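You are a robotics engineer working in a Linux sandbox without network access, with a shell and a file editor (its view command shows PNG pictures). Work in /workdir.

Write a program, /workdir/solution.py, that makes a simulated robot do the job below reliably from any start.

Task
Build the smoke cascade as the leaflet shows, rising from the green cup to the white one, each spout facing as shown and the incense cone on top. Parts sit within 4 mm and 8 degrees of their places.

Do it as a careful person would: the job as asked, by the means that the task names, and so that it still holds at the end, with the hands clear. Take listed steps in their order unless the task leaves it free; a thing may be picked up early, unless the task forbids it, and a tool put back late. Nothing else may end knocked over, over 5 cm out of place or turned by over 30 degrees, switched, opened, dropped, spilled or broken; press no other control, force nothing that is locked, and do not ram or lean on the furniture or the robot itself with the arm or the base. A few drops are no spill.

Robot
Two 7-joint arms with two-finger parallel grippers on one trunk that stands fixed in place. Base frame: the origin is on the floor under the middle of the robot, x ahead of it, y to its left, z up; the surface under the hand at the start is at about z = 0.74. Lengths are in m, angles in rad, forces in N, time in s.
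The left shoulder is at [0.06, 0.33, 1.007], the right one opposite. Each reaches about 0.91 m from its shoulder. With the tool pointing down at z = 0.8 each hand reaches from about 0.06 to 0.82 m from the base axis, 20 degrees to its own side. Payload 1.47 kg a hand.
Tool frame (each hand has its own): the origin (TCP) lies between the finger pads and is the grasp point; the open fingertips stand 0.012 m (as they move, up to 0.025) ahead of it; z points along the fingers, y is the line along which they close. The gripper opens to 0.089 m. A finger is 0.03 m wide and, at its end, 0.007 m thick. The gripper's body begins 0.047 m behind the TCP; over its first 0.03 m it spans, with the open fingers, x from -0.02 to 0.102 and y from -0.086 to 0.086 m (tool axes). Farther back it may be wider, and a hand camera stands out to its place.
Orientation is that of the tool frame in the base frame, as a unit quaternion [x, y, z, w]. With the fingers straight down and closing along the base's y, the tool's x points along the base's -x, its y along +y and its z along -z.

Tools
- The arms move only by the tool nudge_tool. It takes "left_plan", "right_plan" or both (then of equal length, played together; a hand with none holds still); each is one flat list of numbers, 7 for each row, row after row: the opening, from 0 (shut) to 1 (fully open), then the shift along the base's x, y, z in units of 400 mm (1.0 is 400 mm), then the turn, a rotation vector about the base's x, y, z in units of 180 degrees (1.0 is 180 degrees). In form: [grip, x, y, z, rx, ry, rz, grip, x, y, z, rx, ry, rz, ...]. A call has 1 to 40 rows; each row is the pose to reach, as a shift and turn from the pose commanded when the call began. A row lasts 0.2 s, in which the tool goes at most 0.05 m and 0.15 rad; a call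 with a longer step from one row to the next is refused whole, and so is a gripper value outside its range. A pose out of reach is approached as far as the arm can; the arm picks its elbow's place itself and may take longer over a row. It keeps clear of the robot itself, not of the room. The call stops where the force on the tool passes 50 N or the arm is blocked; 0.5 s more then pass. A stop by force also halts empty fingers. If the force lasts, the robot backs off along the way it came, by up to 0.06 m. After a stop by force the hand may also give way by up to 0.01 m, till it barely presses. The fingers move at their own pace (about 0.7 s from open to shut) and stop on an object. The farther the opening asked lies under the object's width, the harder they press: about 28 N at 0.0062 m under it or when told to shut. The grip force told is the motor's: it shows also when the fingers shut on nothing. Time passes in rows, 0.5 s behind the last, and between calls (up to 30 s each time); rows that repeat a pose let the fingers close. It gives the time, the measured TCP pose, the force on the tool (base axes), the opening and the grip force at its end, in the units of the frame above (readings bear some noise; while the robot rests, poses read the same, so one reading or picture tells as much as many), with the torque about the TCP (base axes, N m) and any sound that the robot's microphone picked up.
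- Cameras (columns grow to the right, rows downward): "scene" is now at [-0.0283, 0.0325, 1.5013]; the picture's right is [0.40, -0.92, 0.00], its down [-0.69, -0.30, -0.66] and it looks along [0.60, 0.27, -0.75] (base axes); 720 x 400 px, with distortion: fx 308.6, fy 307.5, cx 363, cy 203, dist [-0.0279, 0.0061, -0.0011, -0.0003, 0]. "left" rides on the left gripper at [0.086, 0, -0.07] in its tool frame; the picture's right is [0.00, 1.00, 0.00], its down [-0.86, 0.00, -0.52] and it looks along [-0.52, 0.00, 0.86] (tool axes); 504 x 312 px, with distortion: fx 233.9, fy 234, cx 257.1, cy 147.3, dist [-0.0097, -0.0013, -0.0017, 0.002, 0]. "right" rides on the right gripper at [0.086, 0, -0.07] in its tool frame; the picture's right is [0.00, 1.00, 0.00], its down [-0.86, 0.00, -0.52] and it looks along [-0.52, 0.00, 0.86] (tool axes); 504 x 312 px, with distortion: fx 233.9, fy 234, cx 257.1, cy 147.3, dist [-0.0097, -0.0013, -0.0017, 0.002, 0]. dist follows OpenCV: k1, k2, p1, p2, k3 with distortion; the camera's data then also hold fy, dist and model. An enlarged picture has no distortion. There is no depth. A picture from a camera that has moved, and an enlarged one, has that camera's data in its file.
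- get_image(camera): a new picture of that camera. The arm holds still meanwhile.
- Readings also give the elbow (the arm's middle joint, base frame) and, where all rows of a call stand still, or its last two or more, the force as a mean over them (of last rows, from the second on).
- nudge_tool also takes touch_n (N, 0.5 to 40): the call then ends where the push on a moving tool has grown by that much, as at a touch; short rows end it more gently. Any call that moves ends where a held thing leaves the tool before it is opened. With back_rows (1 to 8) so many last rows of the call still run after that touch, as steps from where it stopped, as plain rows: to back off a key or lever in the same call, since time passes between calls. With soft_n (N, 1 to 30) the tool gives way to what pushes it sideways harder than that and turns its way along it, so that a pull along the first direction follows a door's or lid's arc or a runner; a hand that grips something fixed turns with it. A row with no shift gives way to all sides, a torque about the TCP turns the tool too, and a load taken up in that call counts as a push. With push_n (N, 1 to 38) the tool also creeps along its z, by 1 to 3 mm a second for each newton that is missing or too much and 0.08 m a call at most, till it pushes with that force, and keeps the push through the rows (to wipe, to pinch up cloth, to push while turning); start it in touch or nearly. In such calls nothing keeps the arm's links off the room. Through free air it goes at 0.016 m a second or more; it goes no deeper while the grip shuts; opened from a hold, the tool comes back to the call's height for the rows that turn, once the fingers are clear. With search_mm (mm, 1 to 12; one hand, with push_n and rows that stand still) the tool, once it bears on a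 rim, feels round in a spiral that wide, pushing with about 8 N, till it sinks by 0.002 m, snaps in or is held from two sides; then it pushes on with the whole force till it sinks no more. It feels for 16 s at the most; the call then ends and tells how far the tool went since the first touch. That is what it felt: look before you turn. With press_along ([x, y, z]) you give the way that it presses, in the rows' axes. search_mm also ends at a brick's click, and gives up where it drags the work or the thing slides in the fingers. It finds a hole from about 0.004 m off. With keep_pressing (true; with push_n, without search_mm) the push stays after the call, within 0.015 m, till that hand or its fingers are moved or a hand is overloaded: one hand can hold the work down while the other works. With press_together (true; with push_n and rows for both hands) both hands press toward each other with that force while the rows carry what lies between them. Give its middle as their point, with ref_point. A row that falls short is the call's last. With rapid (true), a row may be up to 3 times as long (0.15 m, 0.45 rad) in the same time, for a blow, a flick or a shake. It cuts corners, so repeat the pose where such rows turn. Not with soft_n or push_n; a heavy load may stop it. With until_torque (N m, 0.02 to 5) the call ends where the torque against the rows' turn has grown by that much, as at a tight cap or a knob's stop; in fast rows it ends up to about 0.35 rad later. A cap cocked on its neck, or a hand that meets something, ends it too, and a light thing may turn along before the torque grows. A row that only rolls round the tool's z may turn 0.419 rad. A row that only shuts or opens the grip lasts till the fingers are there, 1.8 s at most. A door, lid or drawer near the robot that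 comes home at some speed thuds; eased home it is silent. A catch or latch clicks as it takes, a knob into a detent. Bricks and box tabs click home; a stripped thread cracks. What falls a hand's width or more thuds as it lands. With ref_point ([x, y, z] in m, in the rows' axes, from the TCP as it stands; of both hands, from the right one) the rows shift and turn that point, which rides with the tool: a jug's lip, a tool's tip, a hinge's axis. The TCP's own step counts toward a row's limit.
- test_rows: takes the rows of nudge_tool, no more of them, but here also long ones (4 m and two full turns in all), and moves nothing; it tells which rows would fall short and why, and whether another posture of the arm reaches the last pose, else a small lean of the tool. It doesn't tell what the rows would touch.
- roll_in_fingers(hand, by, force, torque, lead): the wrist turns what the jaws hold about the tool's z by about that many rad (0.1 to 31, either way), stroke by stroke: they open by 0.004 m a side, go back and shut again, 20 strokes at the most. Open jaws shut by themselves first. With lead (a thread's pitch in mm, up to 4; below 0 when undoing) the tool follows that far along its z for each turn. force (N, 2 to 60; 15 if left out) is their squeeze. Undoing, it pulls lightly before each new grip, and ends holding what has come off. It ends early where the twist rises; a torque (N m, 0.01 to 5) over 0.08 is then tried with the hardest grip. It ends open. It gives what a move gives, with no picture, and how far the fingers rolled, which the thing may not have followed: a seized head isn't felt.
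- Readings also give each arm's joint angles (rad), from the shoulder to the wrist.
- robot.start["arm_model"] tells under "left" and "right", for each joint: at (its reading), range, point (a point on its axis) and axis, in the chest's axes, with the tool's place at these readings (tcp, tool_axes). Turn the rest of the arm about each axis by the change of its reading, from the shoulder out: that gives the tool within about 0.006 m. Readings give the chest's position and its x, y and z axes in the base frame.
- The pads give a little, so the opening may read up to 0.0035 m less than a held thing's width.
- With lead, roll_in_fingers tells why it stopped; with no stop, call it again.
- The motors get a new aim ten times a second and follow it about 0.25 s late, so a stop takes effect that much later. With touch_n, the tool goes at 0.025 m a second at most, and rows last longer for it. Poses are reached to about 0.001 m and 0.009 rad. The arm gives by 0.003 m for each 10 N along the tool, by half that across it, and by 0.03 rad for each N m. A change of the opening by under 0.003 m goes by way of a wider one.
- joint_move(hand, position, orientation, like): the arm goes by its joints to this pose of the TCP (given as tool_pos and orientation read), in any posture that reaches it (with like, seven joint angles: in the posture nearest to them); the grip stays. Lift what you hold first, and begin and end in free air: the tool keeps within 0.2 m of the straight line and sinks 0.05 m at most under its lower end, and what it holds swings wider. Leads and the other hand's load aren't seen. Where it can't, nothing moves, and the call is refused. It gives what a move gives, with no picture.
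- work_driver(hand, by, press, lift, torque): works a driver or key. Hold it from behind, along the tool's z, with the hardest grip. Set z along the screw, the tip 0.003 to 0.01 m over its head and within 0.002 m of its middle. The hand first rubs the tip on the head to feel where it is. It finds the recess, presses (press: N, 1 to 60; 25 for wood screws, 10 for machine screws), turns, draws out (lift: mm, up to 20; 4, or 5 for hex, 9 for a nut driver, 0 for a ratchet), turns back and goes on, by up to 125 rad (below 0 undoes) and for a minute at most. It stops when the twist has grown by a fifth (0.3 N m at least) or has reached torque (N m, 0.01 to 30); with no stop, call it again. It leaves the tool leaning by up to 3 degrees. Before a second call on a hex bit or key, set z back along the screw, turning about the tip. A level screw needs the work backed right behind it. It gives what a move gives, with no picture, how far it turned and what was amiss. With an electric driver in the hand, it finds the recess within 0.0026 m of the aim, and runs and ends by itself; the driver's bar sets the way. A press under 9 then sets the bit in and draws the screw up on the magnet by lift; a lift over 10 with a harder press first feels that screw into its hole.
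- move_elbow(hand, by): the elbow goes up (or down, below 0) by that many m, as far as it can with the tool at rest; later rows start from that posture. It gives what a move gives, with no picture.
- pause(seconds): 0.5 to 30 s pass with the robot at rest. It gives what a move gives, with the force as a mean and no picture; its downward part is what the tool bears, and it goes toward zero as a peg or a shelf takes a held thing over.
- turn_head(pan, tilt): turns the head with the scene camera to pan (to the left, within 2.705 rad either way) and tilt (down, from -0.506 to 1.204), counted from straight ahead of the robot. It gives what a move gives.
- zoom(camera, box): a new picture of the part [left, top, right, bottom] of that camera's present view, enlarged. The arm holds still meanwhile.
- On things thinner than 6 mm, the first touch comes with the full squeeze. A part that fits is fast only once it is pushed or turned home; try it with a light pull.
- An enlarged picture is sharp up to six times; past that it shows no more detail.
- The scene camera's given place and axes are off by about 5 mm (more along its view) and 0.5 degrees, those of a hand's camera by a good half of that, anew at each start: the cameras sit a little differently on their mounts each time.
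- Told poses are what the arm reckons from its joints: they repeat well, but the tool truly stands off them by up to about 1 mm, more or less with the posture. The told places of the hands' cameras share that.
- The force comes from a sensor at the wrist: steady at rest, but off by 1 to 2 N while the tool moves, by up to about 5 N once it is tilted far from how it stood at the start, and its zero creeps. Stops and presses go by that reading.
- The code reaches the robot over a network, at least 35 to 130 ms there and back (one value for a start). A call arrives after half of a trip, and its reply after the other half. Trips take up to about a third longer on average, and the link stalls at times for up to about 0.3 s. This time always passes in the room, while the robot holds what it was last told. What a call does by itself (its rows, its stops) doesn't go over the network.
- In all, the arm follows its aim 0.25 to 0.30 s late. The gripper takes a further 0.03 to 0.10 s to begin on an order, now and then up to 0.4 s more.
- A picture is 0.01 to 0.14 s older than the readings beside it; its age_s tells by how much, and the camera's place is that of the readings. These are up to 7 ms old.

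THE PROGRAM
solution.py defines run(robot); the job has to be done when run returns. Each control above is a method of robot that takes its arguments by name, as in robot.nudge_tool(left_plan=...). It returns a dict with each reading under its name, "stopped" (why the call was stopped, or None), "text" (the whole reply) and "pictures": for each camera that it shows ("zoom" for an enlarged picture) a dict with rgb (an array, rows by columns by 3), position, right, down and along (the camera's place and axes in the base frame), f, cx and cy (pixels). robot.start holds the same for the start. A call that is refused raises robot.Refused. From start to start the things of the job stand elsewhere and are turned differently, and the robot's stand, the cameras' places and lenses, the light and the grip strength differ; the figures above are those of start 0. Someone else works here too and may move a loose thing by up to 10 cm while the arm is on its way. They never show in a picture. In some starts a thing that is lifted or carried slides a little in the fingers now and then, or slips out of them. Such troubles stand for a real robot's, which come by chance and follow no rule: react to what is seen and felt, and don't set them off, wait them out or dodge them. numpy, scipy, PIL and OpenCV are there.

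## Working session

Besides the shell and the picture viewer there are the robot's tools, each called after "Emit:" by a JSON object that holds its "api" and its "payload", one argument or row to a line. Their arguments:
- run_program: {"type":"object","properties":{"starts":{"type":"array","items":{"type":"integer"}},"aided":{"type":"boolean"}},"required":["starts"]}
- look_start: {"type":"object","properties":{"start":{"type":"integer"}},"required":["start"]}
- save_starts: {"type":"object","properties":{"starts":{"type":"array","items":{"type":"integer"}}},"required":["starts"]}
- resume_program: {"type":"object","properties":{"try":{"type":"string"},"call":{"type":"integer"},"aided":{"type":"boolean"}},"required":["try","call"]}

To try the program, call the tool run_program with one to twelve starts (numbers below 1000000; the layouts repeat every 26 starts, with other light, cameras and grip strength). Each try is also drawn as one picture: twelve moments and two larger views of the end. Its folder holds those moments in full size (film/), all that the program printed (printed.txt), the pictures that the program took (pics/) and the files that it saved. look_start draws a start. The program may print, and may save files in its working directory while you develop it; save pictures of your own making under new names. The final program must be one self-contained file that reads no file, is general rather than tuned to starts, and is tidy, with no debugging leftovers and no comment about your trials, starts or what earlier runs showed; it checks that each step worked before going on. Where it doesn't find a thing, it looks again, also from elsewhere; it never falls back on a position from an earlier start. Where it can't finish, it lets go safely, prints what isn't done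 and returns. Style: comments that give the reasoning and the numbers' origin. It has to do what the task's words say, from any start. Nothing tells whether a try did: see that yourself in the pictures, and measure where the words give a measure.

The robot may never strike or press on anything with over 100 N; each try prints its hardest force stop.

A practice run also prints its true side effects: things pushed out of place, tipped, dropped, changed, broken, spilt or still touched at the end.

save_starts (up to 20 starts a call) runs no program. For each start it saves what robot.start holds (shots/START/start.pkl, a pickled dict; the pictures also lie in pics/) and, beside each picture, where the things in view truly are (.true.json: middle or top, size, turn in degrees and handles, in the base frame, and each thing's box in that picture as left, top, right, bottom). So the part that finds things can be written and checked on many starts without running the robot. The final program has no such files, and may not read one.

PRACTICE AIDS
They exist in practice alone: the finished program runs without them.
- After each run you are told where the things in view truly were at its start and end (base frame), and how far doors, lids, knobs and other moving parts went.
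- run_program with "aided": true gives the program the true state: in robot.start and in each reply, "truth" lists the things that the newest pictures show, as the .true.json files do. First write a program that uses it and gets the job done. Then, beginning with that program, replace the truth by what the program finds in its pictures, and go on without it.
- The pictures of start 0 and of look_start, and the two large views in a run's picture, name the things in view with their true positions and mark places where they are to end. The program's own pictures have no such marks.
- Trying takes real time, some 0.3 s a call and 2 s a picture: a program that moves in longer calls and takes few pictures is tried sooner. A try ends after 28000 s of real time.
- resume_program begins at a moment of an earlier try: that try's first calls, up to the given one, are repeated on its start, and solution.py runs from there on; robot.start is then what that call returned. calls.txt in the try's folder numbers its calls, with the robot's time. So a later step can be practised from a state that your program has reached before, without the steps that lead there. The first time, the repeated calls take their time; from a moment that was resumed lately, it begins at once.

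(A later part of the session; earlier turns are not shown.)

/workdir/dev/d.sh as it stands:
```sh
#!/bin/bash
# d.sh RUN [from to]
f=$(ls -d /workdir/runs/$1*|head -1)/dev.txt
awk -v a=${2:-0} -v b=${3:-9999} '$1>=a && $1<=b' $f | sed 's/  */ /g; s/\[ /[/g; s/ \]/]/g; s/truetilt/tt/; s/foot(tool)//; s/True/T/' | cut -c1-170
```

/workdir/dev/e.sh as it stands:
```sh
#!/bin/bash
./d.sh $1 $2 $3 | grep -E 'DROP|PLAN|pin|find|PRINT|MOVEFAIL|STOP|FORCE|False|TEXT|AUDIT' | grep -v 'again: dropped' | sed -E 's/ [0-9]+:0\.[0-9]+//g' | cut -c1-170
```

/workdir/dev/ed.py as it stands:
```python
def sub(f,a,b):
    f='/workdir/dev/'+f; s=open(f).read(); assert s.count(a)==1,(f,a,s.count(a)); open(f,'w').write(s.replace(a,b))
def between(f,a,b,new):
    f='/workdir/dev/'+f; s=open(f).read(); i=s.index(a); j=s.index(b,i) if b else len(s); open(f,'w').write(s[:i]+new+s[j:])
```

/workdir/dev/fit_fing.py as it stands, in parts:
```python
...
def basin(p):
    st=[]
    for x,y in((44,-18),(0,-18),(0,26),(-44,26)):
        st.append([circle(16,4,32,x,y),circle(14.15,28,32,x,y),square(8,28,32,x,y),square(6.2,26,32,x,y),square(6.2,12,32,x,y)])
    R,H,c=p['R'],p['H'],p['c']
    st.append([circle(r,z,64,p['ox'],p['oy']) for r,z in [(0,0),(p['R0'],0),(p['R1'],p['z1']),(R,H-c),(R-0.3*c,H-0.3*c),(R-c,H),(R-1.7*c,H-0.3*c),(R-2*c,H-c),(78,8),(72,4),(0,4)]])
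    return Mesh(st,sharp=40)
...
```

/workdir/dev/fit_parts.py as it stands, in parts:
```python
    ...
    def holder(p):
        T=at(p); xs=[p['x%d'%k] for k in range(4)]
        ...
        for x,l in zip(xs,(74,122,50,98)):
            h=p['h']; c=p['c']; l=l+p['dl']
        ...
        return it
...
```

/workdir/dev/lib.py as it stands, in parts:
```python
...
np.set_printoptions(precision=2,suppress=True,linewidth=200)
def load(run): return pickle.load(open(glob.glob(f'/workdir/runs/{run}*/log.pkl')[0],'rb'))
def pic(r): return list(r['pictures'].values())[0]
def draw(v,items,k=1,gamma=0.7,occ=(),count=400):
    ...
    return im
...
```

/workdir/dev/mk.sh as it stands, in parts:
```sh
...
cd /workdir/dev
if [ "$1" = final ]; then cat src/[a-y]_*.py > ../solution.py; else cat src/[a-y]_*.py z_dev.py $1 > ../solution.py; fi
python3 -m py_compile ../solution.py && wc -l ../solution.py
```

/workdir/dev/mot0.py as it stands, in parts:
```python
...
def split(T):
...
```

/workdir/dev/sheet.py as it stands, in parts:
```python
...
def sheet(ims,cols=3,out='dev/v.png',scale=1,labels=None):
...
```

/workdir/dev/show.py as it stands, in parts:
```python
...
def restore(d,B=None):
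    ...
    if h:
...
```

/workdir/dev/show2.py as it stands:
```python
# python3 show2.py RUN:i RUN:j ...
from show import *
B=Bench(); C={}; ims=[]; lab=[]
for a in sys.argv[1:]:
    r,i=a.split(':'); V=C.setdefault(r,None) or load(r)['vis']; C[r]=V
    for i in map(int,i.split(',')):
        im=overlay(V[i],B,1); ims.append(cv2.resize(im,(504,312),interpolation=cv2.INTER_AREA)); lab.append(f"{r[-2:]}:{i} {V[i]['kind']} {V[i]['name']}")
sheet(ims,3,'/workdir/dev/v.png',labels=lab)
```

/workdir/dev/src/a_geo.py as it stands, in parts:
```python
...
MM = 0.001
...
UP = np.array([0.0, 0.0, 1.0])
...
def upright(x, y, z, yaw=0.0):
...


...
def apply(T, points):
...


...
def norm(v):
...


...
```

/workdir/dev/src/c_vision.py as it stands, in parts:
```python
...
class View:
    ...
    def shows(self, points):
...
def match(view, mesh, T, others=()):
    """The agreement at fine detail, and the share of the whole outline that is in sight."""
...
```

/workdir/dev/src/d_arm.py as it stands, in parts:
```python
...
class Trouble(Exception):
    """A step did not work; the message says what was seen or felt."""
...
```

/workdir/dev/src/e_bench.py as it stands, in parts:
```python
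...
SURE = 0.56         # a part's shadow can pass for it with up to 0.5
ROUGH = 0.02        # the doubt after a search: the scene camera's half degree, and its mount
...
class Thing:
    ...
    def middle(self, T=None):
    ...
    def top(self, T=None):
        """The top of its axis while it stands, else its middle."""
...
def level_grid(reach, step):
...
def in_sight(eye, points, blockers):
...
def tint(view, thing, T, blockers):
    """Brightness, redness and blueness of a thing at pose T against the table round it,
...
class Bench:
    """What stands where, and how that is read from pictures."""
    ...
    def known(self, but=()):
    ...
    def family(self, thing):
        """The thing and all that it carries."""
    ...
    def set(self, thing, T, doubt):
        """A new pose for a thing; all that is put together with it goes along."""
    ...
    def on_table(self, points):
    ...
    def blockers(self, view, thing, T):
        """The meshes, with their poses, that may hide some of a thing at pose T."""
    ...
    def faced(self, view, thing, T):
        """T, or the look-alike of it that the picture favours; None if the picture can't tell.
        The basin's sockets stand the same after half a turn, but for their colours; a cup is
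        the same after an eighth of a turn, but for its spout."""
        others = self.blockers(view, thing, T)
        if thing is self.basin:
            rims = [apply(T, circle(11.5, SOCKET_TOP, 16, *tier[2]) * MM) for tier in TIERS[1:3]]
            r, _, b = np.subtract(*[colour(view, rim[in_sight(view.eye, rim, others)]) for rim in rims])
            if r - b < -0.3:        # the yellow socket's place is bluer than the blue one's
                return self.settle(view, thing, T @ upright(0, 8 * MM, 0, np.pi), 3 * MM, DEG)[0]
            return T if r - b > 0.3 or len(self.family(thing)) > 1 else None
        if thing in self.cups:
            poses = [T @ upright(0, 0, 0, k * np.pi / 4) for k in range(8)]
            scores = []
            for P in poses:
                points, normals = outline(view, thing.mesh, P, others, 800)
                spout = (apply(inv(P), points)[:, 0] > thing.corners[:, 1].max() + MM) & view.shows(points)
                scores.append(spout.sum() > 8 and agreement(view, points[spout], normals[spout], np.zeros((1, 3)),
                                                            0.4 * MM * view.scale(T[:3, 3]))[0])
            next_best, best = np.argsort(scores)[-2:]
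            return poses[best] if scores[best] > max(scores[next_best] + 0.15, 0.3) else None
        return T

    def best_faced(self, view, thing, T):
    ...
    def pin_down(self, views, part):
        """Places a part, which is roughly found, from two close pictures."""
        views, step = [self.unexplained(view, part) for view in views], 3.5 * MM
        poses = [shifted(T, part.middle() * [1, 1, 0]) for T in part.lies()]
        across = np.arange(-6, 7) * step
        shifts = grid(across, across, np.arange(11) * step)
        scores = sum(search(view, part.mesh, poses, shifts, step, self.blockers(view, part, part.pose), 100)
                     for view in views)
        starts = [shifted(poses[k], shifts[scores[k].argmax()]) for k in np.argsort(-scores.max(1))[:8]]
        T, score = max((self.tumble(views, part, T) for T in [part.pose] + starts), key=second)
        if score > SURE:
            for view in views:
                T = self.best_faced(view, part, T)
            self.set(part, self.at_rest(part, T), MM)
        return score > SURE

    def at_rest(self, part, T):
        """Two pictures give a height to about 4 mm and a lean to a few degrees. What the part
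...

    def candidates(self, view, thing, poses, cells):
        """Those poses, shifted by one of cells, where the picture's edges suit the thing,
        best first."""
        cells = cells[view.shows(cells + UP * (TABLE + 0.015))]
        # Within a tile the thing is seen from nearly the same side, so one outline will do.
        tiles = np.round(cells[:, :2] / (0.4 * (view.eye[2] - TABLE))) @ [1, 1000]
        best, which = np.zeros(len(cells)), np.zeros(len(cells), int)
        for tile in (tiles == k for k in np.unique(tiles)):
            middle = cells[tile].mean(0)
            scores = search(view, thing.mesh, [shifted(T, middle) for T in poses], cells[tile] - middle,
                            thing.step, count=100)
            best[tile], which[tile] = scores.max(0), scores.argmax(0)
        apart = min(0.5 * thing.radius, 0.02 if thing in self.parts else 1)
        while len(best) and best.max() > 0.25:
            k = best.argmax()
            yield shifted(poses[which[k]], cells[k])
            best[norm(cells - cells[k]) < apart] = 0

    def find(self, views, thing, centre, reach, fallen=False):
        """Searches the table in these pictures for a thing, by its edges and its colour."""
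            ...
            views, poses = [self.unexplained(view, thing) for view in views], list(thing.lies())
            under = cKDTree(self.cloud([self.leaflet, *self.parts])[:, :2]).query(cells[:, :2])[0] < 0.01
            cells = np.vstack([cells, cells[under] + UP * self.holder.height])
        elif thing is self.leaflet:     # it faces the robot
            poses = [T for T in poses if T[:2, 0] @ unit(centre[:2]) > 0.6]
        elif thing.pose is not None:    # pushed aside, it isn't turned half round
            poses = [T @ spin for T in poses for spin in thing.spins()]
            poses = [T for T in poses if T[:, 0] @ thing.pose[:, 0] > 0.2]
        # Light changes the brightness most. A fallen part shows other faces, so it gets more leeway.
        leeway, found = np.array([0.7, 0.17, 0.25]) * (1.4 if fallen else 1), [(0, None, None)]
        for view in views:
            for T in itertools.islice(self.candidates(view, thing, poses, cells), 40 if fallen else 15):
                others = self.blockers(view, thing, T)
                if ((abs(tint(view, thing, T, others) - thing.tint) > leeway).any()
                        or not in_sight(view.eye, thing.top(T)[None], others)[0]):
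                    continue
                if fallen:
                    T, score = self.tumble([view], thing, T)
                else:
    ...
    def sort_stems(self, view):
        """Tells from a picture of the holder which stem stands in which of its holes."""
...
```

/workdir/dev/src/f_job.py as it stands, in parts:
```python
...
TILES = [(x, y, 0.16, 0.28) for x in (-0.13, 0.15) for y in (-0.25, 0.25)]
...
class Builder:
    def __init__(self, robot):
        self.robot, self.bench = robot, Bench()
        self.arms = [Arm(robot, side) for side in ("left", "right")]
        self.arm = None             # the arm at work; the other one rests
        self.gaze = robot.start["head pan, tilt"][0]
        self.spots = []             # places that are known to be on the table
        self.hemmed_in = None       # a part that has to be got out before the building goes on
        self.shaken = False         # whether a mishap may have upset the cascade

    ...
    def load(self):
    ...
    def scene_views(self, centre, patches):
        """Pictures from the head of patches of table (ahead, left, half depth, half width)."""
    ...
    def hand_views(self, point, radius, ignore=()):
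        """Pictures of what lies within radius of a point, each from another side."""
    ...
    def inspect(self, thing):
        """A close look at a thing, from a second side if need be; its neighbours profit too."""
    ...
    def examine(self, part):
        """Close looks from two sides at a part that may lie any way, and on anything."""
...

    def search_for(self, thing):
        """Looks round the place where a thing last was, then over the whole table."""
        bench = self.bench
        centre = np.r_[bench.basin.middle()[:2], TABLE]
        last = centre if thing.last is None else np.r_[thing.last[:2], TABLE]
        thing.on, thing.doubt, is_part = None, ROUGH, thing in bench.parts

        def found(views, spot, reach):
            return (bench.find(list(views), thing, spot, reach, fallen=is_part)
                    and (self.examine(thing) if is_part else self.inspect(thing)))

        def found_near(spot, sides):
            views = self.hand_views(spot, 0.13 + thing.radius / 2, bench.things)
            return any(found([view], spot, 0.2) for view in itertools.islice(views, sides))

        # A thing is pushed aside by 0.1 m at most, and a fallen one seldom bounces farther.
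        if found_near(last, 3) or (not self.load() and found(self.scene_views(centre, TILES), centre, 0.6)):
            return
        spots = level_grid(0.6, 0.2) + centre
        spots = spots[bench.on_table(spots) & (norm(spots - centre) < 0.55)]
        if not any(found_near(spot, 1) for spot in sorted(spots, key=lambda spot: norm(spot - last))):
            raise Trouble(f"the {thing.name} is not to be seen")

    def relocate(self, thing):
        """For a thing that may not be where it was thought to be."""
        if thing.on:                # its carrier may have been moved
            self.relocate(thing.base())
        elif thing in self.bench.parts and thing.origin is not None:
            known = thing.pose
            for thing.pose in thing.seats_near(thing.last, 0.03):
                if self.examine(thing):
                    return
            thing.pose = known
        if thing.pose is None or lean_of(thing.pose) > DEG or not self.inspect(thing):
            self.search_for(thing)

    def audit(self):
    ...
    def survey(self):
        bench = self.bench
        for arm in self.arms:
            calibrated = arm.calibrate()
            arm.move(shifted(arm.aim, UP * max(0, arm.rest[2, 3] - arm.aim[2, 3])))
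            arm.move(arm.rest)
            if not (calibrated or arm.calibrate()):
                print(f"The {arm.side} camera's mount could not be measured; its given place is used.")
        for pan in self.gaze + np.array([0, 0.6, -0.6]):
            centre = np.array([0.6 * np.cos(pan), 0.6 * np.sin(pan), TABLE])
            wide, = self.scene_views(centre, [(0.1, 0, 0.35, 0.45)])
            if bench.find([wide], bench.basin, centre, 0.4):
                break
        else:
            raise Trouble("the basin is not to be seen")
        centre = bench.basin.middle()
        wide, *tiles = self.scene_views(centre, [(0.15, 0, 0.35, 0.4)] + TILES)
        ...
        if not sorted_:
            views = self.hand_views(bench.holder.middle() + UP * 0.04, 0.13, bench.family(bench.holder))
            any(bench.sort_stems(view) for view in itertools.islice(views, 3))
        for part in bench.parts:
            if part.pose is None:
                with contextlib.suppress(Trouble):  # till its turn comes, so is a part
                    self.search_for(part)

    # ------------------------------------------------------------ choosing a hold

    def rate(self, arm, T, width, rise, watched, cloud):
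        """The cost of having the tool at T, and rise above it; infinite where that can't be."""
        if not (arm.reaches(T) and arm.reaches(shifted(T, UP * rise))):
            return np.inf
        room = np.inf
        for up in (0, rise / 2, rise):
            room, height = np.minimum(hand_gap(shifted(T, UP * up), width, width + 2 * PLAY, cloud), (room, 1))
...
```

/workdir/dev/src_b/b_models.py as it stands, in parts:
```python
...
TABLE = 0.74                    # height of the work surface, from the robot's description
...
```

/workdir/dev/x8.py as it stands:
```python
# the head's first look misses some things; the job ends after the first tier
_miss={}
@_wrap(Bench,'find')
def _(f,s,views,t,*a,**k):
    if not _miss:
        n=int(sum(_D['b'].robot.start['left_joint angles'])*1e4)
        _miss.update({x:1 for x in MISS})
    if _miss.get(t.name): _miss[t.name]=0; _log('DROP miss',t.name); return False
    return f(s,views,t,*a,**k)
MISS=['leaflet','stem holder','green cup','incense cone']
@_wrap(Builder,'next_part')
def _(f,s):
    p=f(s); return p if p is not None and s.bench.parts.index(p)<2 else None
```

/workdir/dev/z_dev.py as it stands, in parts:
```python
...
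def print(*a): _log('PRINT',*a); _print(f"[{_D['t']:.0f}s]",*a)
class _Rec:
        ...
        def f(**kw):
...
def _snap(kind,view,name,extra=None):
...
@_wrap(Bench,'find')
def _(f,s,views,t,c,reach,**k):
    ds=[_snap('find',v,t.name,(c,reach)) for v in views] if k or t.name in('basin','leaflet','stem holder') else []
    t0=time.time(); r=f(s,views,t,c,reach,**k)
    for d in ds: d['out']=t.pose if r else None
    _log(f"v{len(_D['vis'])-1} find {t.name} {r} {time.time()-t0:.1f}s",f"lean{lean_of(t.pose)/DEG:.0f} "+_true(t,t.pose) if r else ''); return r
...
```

```bash
cd /workdir/dev; python3 show2.py 029_start1:65,66,67,68,82,83,84,50,53
```

```text
Traceback (most recent call last):
  File "/workdir/dev/show2.py", line 7, in <module>
    im=overlay(V[i],B,1); ims.append(cv2.resize(im,(504,312),interpolation=cv2.INTER_AREA)); lab.append(f"{r[-2:]}:{i} {V[i]['kind']} {V[i]['name']}")
               ~^^^
IndexError: list index out of range
```

View /workdir/dev/v.png

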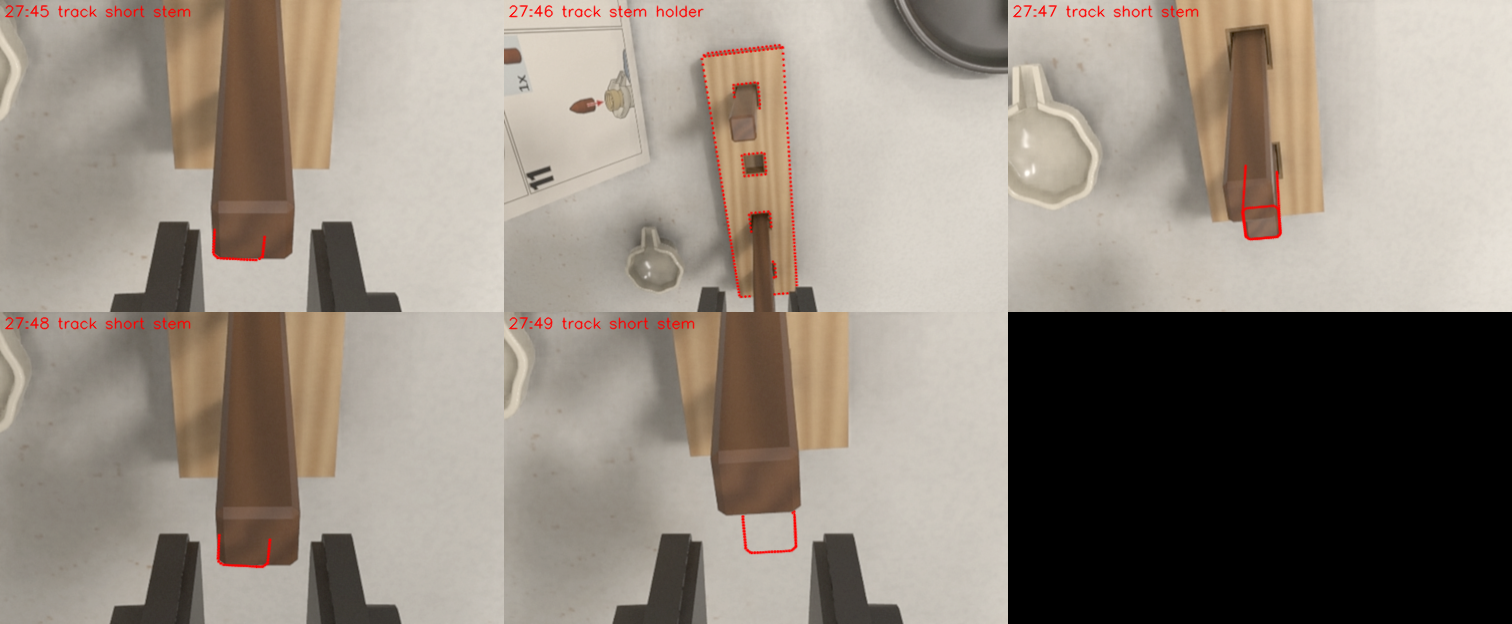

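```bash
cd /workdir/dev; sed -i "s#glob.glob(f'/workdir/runs/{run}\*/log.pkl')\[0\]#sorted(glob.glob(f'/workdir/runs/{run}*/log.pkl'),key=len)[0]#" lib.py; python3 show2.py 029_start1:65,66,67,68,82,83,84,50,53
```

```text
(no output)
```

View /workdir/dev/v.png

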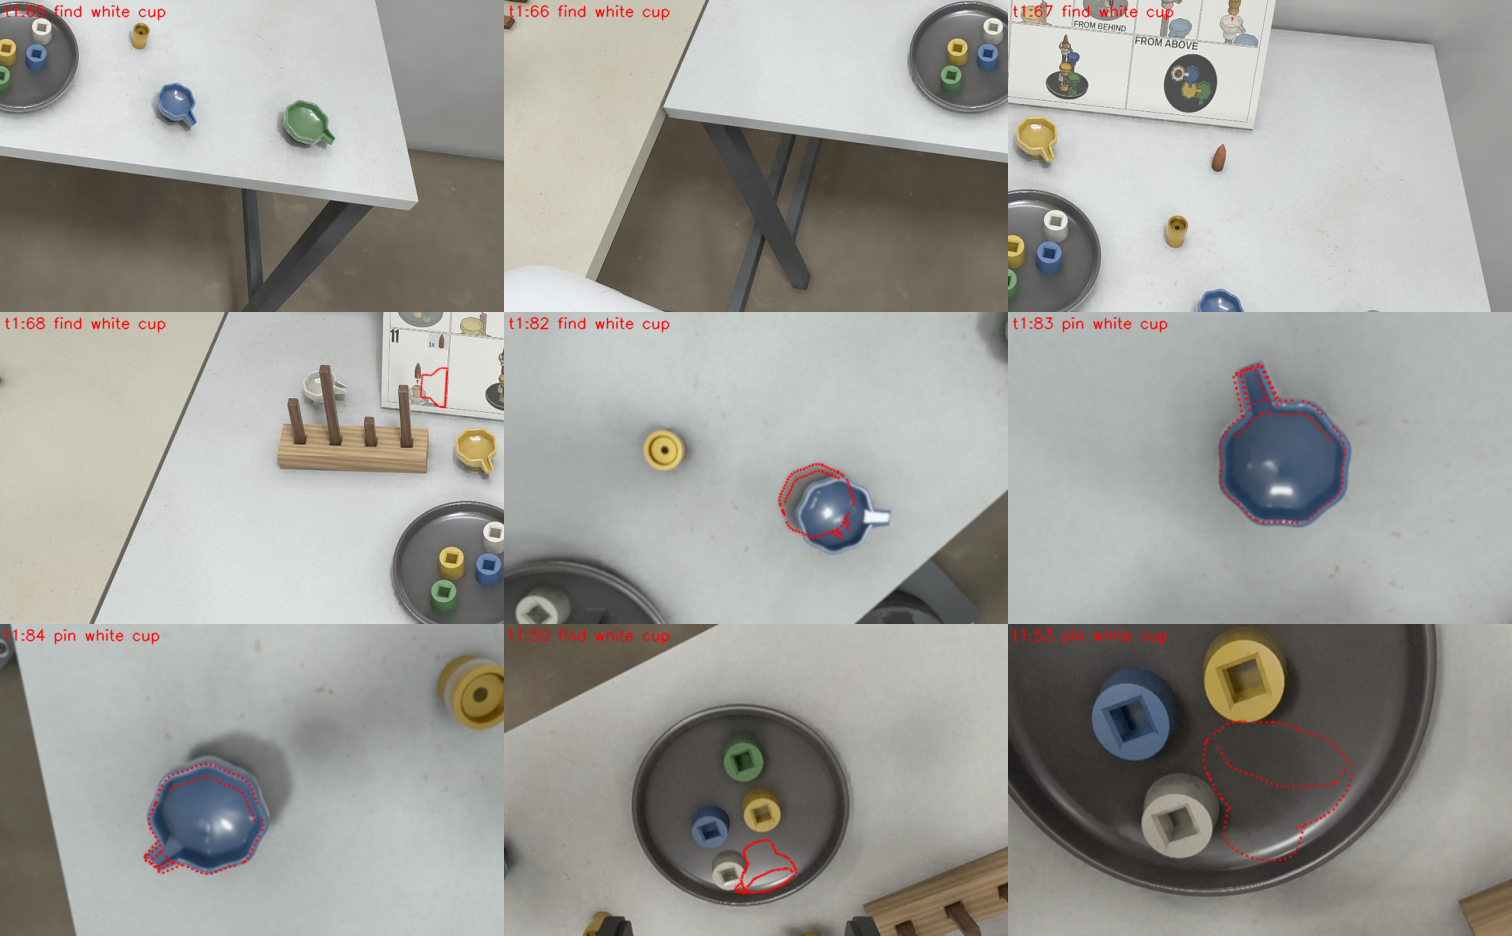

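```bash
cd /workdir/dev; cat > q.py <<'E'
from show import *
out=[]
for r in sorted(glob.glob('/workdir/runs/02[5-9]_*')):
    try: V=pickle.load(open(r+'/log.pkl','rb'))['vis']
    except Exception: continue
    txt=[l for l in open(r+'/dev.txt') if ' pin ' in l and ' True ' in l]
    B=Bench(); N={t.name:t for t in B.things}
    for l in txt:
        i=int(l.split(' pin ')[0].split(' v')[-1]); ts=[]
        for d in V[i:i+2]:
            _,_,v=restore(d,B); t=N[d['name']]; T=d['out']; ts.append((tint(v,t,T,B.blockers(v,t,T))-t.tint)/[0.7,0.17,0.25])
        ts=np.array(ts); out.append((abs(ts.mean(0)).max(),abs(ts).max(1).min(),abs(ts).max(),r[-11:],i,t.name,ts.mean(0),'err' in l))
out.sort(key=lambda o:-o[0]); print(len(out))
for o in out[:14]: print(f'{o[0]:.2f} {o[1]:.2f} {o[2]:.2f}',*o[3:])
E
python3 q.py
```

```text
196
2.55 0.75 5.84 025_start30 41 shortest stem [-2.55 -1.2   0.38] True
1.83 1.79 1.96 /029_start1 83 white cup [-1.1  -1.83  1.74] False
1.28 0.88 1.69 025_start27 13 shortest stem [ 0.55 -1.28  0.78] True
1.18 1.15 1.21 026_start53 116 longest stem [ 1.18 -0.66 -0.21] True
1.15 0.97 1.33 027_start68 172 longest stem [ 0.93 -1.15  0.73] True
1.14 1.13 1.15 025_start30 29 shortest stem [ 1.14 -0.64 -0.1 ] True
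1.14 1.11 1.17 025_start30 23 shortest stem [ 1.14 -0.71 -0.1 ] True
1.11 1.11 1.12 025_start30 17 shortest stem [ 1.11 -0.65 -0.04] True
1.11 0.76 1.46 027_start56 30 shortest stem [ 0.35 -1.11  0.63] True
1.10 0.32 2.38 026_start53 164 collar [-1.1   0.74 -0.8 ] True
1.09 1.07 1.10 025_start30 35 shortest stem [ 1.09 -0.59 -0.12] True
1.07 1.00 1.15 027_start56 35 shortest stem [ 0.18 -1.07  0.73] True
1.06 0.99 1.12 025_start30 44 shortest stem [ 1.06 -0.52 -0.1 ] True
1.01 0.52 1.49 027_start53 152 collar [-0.09  0.15  1.01] True
```

```bash
cd /workdir/dev; cat > q.py <<'E'
from ed import *
sub('src/e_bench.py','''        if score > SURE:
            for view in views:
                T = self.best_faced(view, part, T)
            self.set(part, self.at_rest(part, T), MM)
        return score > SURE
''','''        if score < SURE or not any(self.coloured(view, part, T, fallen=True) for view in views):
            return False
        for view in views:
            T = self.best_faced(view, part, T)
        self.set(part, self.at_rest(part, T), MM)
        return True
''')
sub('src/e_bench.py','''    def candidates(self''','''    def coloured(self, view, thing, T, fallen):
        """Whether the picture has the thing's colour at pose T; the cups differ in little else.
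        Light changes the brightness most. A fallen part shows other faces and gets more leeway."""
        leeway = np.array([0.7, 0.17, 0.25]) * (1.4 if fallen else 1)
        return (abs(tint(view, thing, T, self.blockers(view, thing, T)) - thing.tint) < leeway).all()

    def candidates(self''')
sub('src/e_bench.py','''        # Light changes the brightness most. A fallen part shows other faces, so it gets more leeway.
        leeway, found = np.array([0.7, 0.17, 0.25]) * (1.4 if fallen else 1), [(0, None, None)]
''','''        found = [(0, None, None)]
''')
sub('src/e_bench.py','''                others = self.blockers(view, thing, T)
                if ((abs(tint(view, thing, T, others) - thing.tint) > leeway).any()
                        or not in_sight(view.eye, thing.top(T)[None], others)[0]):
''','''                if not (self.coloured(view, thing, T, fallen)
                        and in_sight(view.eye, thing.top(T)[None], self.blockers(view, thing, T))[0]):
''')
between('src/f_job.py','    def search_for(self','    def relocate','''    def sight(self, thing, point, patch, reach):
        """Looks for a big thing with the head: at a point, then to either side of it."""
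        centres = (apply(upright(0, 0, 0, turn), point) for turn in (0, 0.5, -0.5))
        return any(self.bench.find(list(self.scene_views(centre, [patch])), thing, centre, reach)
                   for centre in centres)

    def search_for(self, thing, fallen):
        """Looks round the place where a thing last was, then over the whole table."""
        bench = self.bench
        centre = np.r_[bench.basin.middle()[:2], TABLE]
        last = centre if thing.last is None else np.r_[thing.last[:2], TABLE]
        thing.on, thing.doubt = None, ROUGH

        def found(views, spot, reach):
            return (bench.find(list(views), thing, spot, reach, fallen)
                    and (self.examine(thing) if fallen else self.inspect(thing)))

        def found_near(spot, sides):
            views = self.hand_views(spot, 0.13 + thing.radius / 2, bench.things)
            return any(found([view], spot, 0.2) for view in itertools.islice(views, sides))

        # A thing is pushed aside by 0.1 m at most, and a fallen one seldom bounces farther.
        if found_near(last, 3) or (not self.load() and found(self.scene_views(centre, TILES), centre, 0.6)):
            return
        spots = level_grid(0.6, 0.2) + centre
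        spots = spots[bench.on_table(spots) & (norm(spots - centre) < 0.55)]
        if not any(found_near(spot, 1) for spot in sorted(spots, key=lambda spot: norm(spot - last))):
            raise Trouble(f"the {thing.name} is not to be seen")

''')
sub('src/f_job.py',"            self.search_for(thing)\n","            self.search_for(thing, fallen=thing in self.bench.parts)\n")
between('src/f_job.py','        for pan in self.gaze','    # ------------------------------------------------------------ choosing','''        pan = self.robot.start["head pan, tilt"][0]     # the head starts out turned to the work
        if not self.sight(bench.basin, apply(upright(0, 0, TABLE, pan), (0.6, 0, 0)), (0.1, 0, 0.35, 0.45), 0.4):
            raise Trouble("the basin is not to be seen")
        centre = bench.basin.middle()
        if not self.sight(bench.leaflet, centre, (0.15, 0, 0.35, 0.4), 0.5):
            print("The leaflet's stand is not to be seen, so it can't be kept clear of.")
        tiles = list(self.scene_views(centre, TILES))
        sorted_ = bench.find(tiles, bench.holder, centre, 0.55) and bench.sort_stems(max(
            tiles, key=lambda view: view.shows(apply(bench.holder.pose, bench.holder.skin) + UP * 0.05).sum()))
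        for part in bench.parts:
            if part not in bench.stems:
                bench.find(tiles, part, centre, 0.6)
        self.spots = [t.middle() for t in bench.known([bench.leaflet])]
        self.relocate(bench.basin)
        if bench.leaflet.doubt > 5 * MM:
            self.inspect(bench.leaflet)
        if not sorted_ or bench.holder.doubt > 5 * MM:
            self.relocate(bench.holder)
        if not sorted_:
            views = self.hand_views(bench.holder.middle() + UP * 0.04, 0.13, bench.family(bench.holder))
            any(bench.sort_stems(view) for view in itertools.islice(views, 3))
        for part in bench.parts:
            if part.pose is None:   # only the stems are tall enough to hide a part from the head
                part.last = bench.holder.middle()
                with contextlib.suppress(Trouble):      # it is sought again when its turn comes
                    self.search_for(part, fallen=False)

''')
sub('src/f_job.py','''        self.gaze = robot.start["head pan, tilt"][0]\n''','')
sub('z_dev.py','''def _(f,s,views,t,c,reach,**k):
    ds=[_snap('find',v,t.name,(c,reach)) for v in views] if k or t.name in('basin','leaflet','stem holder') else []
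    t0=time.time(); r=f(s,views,t,c,reach,**k)''','''def _(f,s,views,t,c,reach,*k):
    ds=[_snap('find',v,t.name,(c,reach)) for v in views] if k or t.name in('basin','leaflet','stem holder') else []
    t0=time.time(); r=f(s,views,t,c,reach,*k)''')
E
python3 q.py; ./mk.sh x8.py
```

```text
1920 ../solution.py
```

Emit:
{"api": "run_program", "payload": {
  "starts": [1,19,10],
  "aided": true
}}

```text
start 1: the program ran to its end; ended at 246 s after 168 calls; force stops 0; side effects: none; picture: runs/030_start1/film.png
truly, at the start (base frame, m): black basin middle [0.533, 0.076, 0.753], turned 177.0 degrees; shortest stem middle [0.689, 0.221, 0.773], turned -84.0 degrees; green spouted cup middle [0.474, -0.322, 0.756], turned -121.0 degrees; short stem middle [0.68, 0.312, 0.785], turned -84.0 degrees; yellow spouted cup middle [0.691, 0.082, 0.756], turned -146.0 degrees; long stem middle [0.693, 0.175, 0.797], turned -84.0 degrees; blue spouted cup middle [0.478, -0.15, 0.756], turned -138.0 degrees; longest stem middle [0.684, 0.267, 0.809], turned -84.0 degrees; white spouted cup middle [0.77, 0.301, 0.756], turned -88.0 degrees; brass cone collar middle [0.589, -0.097, 0.753], turned 38.0 degrees; incense cone middle [0.704, -0.149, 0.758], turned -106.0 degrees; raw paste bar middle [0.452, 0.845, 0.746], turned -90.0 degrees; raw paste bar middle [0.405, 0.845, 0.746], turned -90.0 degrees; raw paste bar middle [0.499, 0.845, 0.746], turned -90.0 degrees; raw paste bar middle [0.546, 0.845, 0.746], turned -90.0 degrees; wooden punch middle [0.595, 0.845, 0.756], turned -90.0 degrees
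truly, at the end (base frame, m): black basin middle [0.533, 0.076, 0.753], turned 176.0 degrees; shortest stem middle [0.49, 0.097, 0.773], turned -94.0 degrees; green spouted cup middle [0.491, 0.103, 0.803], turned 86.0 degrees; short stem middle [0.68, 0.312, 0.785], turned -84.0 degrees; yellow spouted cup middle [0.691, 0.082, 0.756], turned -146.0 degrees; long stem middle [0.693, 0.175, 0.797], turned -84.0 degrees; blue spouted cup middle [0.478, -0.15, 0.756], turned -138.0 degrees; longest stem middle [0.684, 0.267, 0.809], turned -84.0 degrees; white spouted cup middle [0.77, 0.301, 0.756], turned -88.0 degrees; brass cone collar middle [0.589, -0.097, 0.753], turned 38.0 degrees; incense cone middle [0.704, -0.149, 0.758], turned -106.0 degrees
[246s] Not fitted: short stem, yellow cup, long stem, blue cup, longest stem, white cup, collar, incense cone.

start 19: the program ran to its end; ended at 228 s after 156 calls; force stops 0; side effects: none; picture: runs/030_start19/film.png
truly, at the start (base frame, m): black basin middle [0.499, 0.483, 0.753], turned 54.0 degrees; shortest stem middle [0.413, 0.673, 0.773], turned -46.0 degrees; green spouted cup middle [0.617, 0.137, 0.756], turned -179.0 degrees; short stem middle [0.35, 0.739, 0.785], turned -46.0 degrees; yellow spouted cup middle [0.191, 0.597, 0.756], turned -89.0 degrees; long stem middle [0.445, 0.639, 0.797], turned -46.0 degrees; blue spouted cup middle [0.34, 0.389, 0.756], turned -146.0 degrees; longest stem middle [0.381, 0.706, 0.809], turned -46.0 degrees; white spouted cup middle [0.285, 0.441, 0.756], turned -136.0 degrees; brass cone collar middle [0.612, 0.256, 0.753], turned -19.0 degrees; incense cone middle [0.785, 0.267, 0.758], turned -31.0 degrees
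truly, at the end (base frame, m): black basin middle [0.499, 0.484, 0.753], turned 55.0 degrees; shortest stem middle [0.539, 0.509, 0.773], turned -36.0 degrees; green spouted cup middle [0.544, 0.506, 0.803], turned -36.0 degrees; short stem middle [0.35, 0.739, 0.785], turned -46.0 degrees; yellow spouted cup middle [0.191, 0.597, 0.756], turned -89.0 degrees; long stem middle [0.445, 0.639, 0.797], turned -46.0 degrees; blue spouted cup middle [0.34, 0.389, 0.756], turned -146.0 degrees; longest stem middle [0.381, 0.706, 0.809], turned -46.0 degrees; white spouted cup middle [0.285, 0.441, 0.756], turned -136.0 degrees; brass cone collar middle [0.612, 0.256, 0.753], turned -19.0 degrees; incense cone middle [0.785, 0.267, 0.758], turned -31.0 degrees; stem holder middle [0.397, 0.689, 0.752], turned -46.0 degrees
[228s] Not fitted: short stem, yellow cup, long stem, blue cup, longest stem, white cup, collar, incense cone.

start 10: the program ran to its end; ended at 309 s after 224 calls; force stops 0; side effects: none; picture: runs/030_start10/film.png
truly, at the start (base frame, m): black basin middle [0.497, -0.009, 0.753], turned -179.0 degrees; shortest stem middle [0.471, 0.181, 0.773], turned -79.0 degrees; green spouted cup middle [0.343, -0.058, 0.756], turned 72.0 degrees; short stem middle [0.453, 0.271, 0.785], turned -79.0 degrees; yellow spouted cup middle [0.369, 0.219, 0.756], turned 109.0 degrees; long stem middle [0.48, 0.136, 0.797], turned -79.0 degrees; blue spouted cup middle [0.435, -0.27, 0.756], turned -36.0 degrees; longest stem middle [0.462, 0.226, 0.809], turned -79.0 degrees; white spouted cup middle [0.693, 0.349, 0.756], turned 98.0 degrees; brass cone collar middle [0.296, -0.298, 0.753], turned -179.0 degrees; incense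 cone middle [0.328, -0.178, 0.758], turned 10.0 degrees; stem holder middle [0.467, 0.204, 0.752], turned -79.0 degrees; leaflet middle [0.708, -0.002, 0.873], turned -92.0 degrees
truly, at the end (base frame, m): black basin middle [0.498, -0.009, 0.753], turned -179.0 degrees; shortest stem middle [0.453, 0.008, 0.773], turned 1.0 degrees; green spouted cup middle [0.454, 0.014, 0.803], turned 91.0 degrees; short stem middle [0.453, 0.271, 0.785], turned -79.0 degrees; yellow spouted cup middle [0.369, 0.219, 0.756], turned 109.0 degrees; long stem middle [0.48, 0.136, 0.797], turned -79.0 degrees; blue spouted cup middle [0.435, -0.27, 0.756], turned -36.0 degrees; longest stem middle [0.462, 0.226, 0.809], turned -79.0 degrees; white spouted cup middle [0.693, 0.349, 0.756], turned 98.0 degrees; brass cone collar middle [0.296, -0.298, 0.753], turned -179.0 degrees; incense cone middle [0.328, -0.178, 0.758], turned 10.0 degrees
[309s] Not fitted: short stem, yellow cup, long stem, blue cup, longest stem, white cup, collar, incense cone.
```

```bash
cd /workdir/dev; sed -i 's#ls -d /workdir/runs/$1\*|head -1#ls -d /workdir/runs/$1* | awk '"'"'{print length, $0}'"'"' | sort -n | head -1 | cut -d" " -f2#' d.sh; for s in 1 19 10; do ./e.sh 030_start$s | cut -c1-100 | awk '{ $2=""; print }' | grep -vE 'miss|PLAN|^2[0-9]\.|^3[01]\.' ; echo; done
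```

```text
32.2  v2 find yellow cup T 1.4s lean0 err [0.2 11.6 0.1] 0.5 tt 0
32.2  v2 find blue cup T 1.5s lean0 err [2.4 12.7 0.1] 0.0 tt 0
32.2  v2 find white cup T 4.6s lean0 err [-0.7 11. 0.1] 0.7 tt 0
32.2  v2 find collar T 0.6s lean0 err [1. 12.4 0.6] 0.0 tt 0
46.7  v6 track yellow cup False m0.61 sh0.84 d[9.4 -8.2] 19.2 err [10.9 2.2 0.1] 19.6 tt 0
49.5  v8 find stem holder False 0.4s
54.2  v9 find stem holder False 0.6s
60.9  v10 find stem holder False 0.5s
65.9  v14 find stem holder T 2.1s lean0
75.5  v16 find green cup False 0.2s
79.9  v17 find green cup False 0.2s
86.2  v18 find green cup False 0.3s
91.0  v22 find green cup T 1.4s lean0 err [3.3 24.8 0.1] 82.6 tt 0
103.7  v24 find incense cone False 0.1s
108.0  v25 find incense cone False 0.1s
115.4  v26 find incense cone False 0.1s
121.8  v30 find incense cone T 0.8s lean0 err [1.5 13.4 0.3] 0.0 tt 0
182.7  v38 track green cup False m0.11 sh1.00 d[-3.4 -7.4] -16.9 err [4.9 54.8 0.2] -14.6 tt 0
185.8  v39 track green cup False m0.09 sh1.00 d[-12.2 -32.7] -5.6 err [1.8 54.8 0.2] -3.3 tt 0
190.0  v40 track green cup False m0.06 sh1.00 d[-4.6 -11.3] -6.0 err [9.4 76.2 0.2] -3.7 tt 0
191.7  v41 find green cup T 3.4s lean25 err [-1.3 5.4 4.5] 1.4 tt 0
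201.2  v42 pin green cup T 4.5s lean0 up0.0 err [-0.1 -0.3 0.1] 0.1 tt 0
241.4  AUDIT 2 green cup T 0.70/2.0
246.4  PRINT Not fitted: short stem, yellow cup, long stem, blue cup, longest stem, white cup,

44.6  v3 track leaflet False m0.36 sh0.30 d[-25.1 -14.3] 0.1
49.2  v4 track leaflet False m0.36 sh0.17 d[22.2 -27.2] -11.6
52.0  v5 find stem holder False 0.4s
56.8  v6 find stem holder False 0.6s
61.9  v7 find stem holder False 0.4s
67.2  v11 find stem holder T 2.2s lean0 err [-3.7 -0.4 0.] -0.5 tt 0
80.3  v13 find green cup False 0.2s
85.0  v14 find green cup False 0.2s
92.7  v15 find green cup False 0.3s
99.8  v19 find green cup T 1.1s lean0 err [-5.6 1.5 0.1] 0.5 tt 0
112.0  v22 find incense cone False 0.2s
116.7  v23 find incense cone False 0.1s
123.2  v24 find incense cone False 0.1s
128.9  v28 find incense cone T 0.7s lean0 err [-6.5 0.4 0.3] 0.0 tt 0
138.8  v30 track leaflet False m0.36 sh0.29 d[-29.8 -17.5] -0.0
143.5  v31 track leaflet False m0.26 sh0.17 d[30.1 -29.9] -8.1
224.5  AUDIT 2 green cup T 0.75/2.0
227.7  PRINT Not fitted: short stem, yellow cup, long stem, blue cup, longest stem, white cup,

34.1  v1 find yellow cup T 1.1s lean0 err [4.6 -5.4 0.2] -2.8 tt 0
34.1  v1 find blue cup T 1.0s lean0 err [4.2 -5.2 0.2] -3.1 tt 0
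34.1  v1 find white cup T 3.0s lean0 err [10.9 -7. 0.2] -1.1 tt 0
34.1  v1 find collar T 0.5s lean0 err [3. -6.7 0.6] 0.0 tt 0
44.8  v2 track basin False m0.80 sh1.00 d[-6.4 7.4] 0.3 err [-0.5 -0.1 1.] 0.3 tt 0
60.3  v5 find stem holder False 0.5s
65.2  v6 find stem holder False 0.4s
73.0  v7 find stem holder T 0.6s lean0 err [9.1 -44. 0.] -0.1 tt 0
87.9  v9 find green cup False 0.2s
92.5  v10 find green cup False 0.2s
97.2  v11 find green cup False 0.2s
104.6  v15 find green cup T 1.3s lean0 err [-4.5 -5.1 0.2] -8.8 tt 0
114.2  v17 find incense cone T 0.2s lean0
116.8  v18 track incense cone False m0.53 sh1.00 d[8.2 -16.1] 0.0
122.2  v19 track incense cone False m0.48 sh1.00 d[34. -9.2] -0.0
125.5  v20 find incense cone False 0.3s
132.2  v21 find incense cone False 0.3s
138.2  v25 find incense cone T 1.8s lean0 err [4.7 -7.6 0.3] -0.0 tt 0
300.8  AUDIT 2 green cup T 0.80/2.0
308.8  PRINT Not fitted: short stem, yellow cup, long stem, blue cup, longest stem, white cup,
```

```bash
cd /workdir/dev; ./d.sh 030_start10 44 90 | cut -c1-120;  ./d.sh 030_start10 140 260 | cut -c1-120 | head -30
```

```text
 44.8 #34 v2 track basin False m0.80 sh1.00 d[-6.4 7.4] 0.3 err [-0.5 -0.1 1.] 0.3 tt 0
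 55.6 #38 v3 track basin T m0.79 sh1.00 d[-6. 8.1] 0.1 err [-0.1 0.7 1.] 0.1 tt 0
 58.4 #40 v4 track leaflet T m0.78 sh0.17 d[-14.5 1.6] 1.1 
 60.3 #42 v5 find stem holder False 0.5s 
 65.2 #44 v6 find stem holder False 0.4s 
 73.0 #46 v7 find stem holder T 0.6s lean0 err [9.1 -44. 0.] -0.1 tt 0
 76.0 #48 v8 track stem holder T m0.43 sh0.99 d[0.1 -0.3] 0.4 err [9.2 -44.3 0.] 0.3 tt 0
 87.9 #56 v9 find green cup False 0.2s 
 145.2 #90 v26 track incense cone T m0.91 sh1.00 d[-6.6 7.] 0.0 err [-1.8 -0.6 0.3] -0.0 tt 0
 148.8 #92 v27 track yellow cup T m0.84 sh1.00 d[-4.9 4.9] 2.9 err [-0.5 -0.5 0.1] 0.1 tt 0
 148.8 #92 PLAN shortest stem right c0.4 w12 tilt0 post[65.9 2.3] 0.0s
 156.6 #96 v28 track shortest stem T m0.70 sh0.75 d[-1. -0.2] -0.0 err [-0.3 1. 0.] 0.3 tt 0
 160.6 #98 lower 25.0 left 0.5 F[0.1, 0.2, -0.1] side[-0. 0.3]
 170.3 #104 v29 grip shortest stem w12.1 m0.65 [-6.1 0.1 10.8] [0. -8.3 -0.5] err [-4. 0.2 -9.8] 0.5 tt 1
 170.3 #104 v30 track basin T m0.88 sh0.20 d[0.3 -0.5] 0.2 err [0.2 0.2 1.] 0.3 tt 0
 172.0 #106 v31 grip shortest stem w12.1 m0.64 [-0. 0. 0.1] [0. -0. -0.1] err [-2.6 -0.2 -9.5] 0.7 tt 8
 172.0 #106 v32 track basin T m0.87 sh0.23 d[-0.5 -0.6] -0.5 err [-0.3 -0.4 1.] -0.2 tt 0
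 184.9 #118 ease left 7.0 side[-3.8 1.] 18 16 12 9 7/3 7/6 7/5 7/6 7/5 7/5
 193.3 #126 ease left -0.4 side[2.7 -0.3] -14 -12 -10 -8 -6 -4 -2 0
 194.5 #128 v33 grip shortest stem w12.1 m0.65 [1. -0.1 -0.6] [0.1 1. -0.2] err [-2.2 -0.1 -9.4] 1.0 tt 10
 194.5 #128 v34 track basin T m0.84 sh0.21 d[-0.4 -0.1] -0.3 err [-0.8 -0.5 1.] -0.5 tt 0
 208.6 #141 ease left 8.2 side[-2.9 1.4] 20 18 15 13 11 9 8/4 8/4 8/3 8/3 8/3
 215.9 #148 ease left -1.9 side[2.6 -0.3] -13 -10 -8 -6 -3 -0 2
 217.0 #150 v35 grip shortest stem w12.1 m0.62 [0. 0. -0.] [-0. 0. 0.1] err [-2.3 -0.3 -9.4] 0.4 tt 9
 217.0 #150 v36 track basin T m0.89 sh0.22 d[0.8 0.7] 0.6 err [-0. 0.2 1.] 0.1 tt 0
 232.1 #164 ease left 8.4 side[-2.8 0.9] 20 18 16 14 12 10 8/2 8/4 8/4 8/4 8/4 8/3
 237.4 #169 ease left -0.5 side[2. -0.1] -12 -9 -5 -2 0
 238.5 #171 v37 grip shortest stem w12.1 m0.60 [-0. -0.1 -0.] [0.1 -0. -0.1] err [-2.5 -0.4 -9.7] 1.3 tt 8
 238.5 #171 v38 track basin T m0.91 sh0.21 d[-0.4 -0.6] -0.3 err [-0.4 -0.3 1.] -0.2 tt 0
 257.8 #189 ease left 1.1 side[-5.6 1.] 19 17 15 13 11 8 8/4 7/3 7/3 7/4 7/4 5/3 5/5 3 2/3 1/4
 258.9 #191 v39 grip shortest stem w12.1 m0.55 [2. -0.1 -0.1] [0.1 2.2 -0.3] err [-0.5 -0.5 -8.7] 1.1 tt 8
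```

```bash
cd /workdir/dev; cat > q.py <<'E'
from show import *
V=load('030_start10')['vis']; B=Bench(); ims=[]
for i in (29,):
    d=V[i]; _,N,v=restore(d,B); p=N[d['name']]; E=d['hand']['aim']@d['hand']['grip']
    ims+=[draw(v,[],1.5),draw(v,[(p.mesh,E)],1.5,occ=v.hand[:1]),draw(v,[(p.mesh,d['out'])],1.5,occ=v.hand[:1])]
    print(match(v,p.mesh,E,v.hand[:1]),match(v,p.mesh,d['out'],v.hand[:1]))
ims=[i[:,150:606] for i in ims]
sheet(ims,3,'v.png')
E
python3 q.py; cat /workdir/runs/0{2[3-9],30}_*/dev.txt | grep -E 'track (basin|stem holder) True' | grep -E 'sh(0\.[4-9]|1\.)' | sed -E 's/.*track (basin|stem holder) True (m[0-9.]+) .*/\2 \1/' | sort | head -8
```

```text
(np.float32(0.29739717), 1.0) (np.float32(0.65032727), 1.0)
m0.43 stem holder
m0.49 basin
m0.51 basin
m0.52 basin
m0.58 basin
m0.58 basin
m0.58 stem holder
m0.59 basin
```

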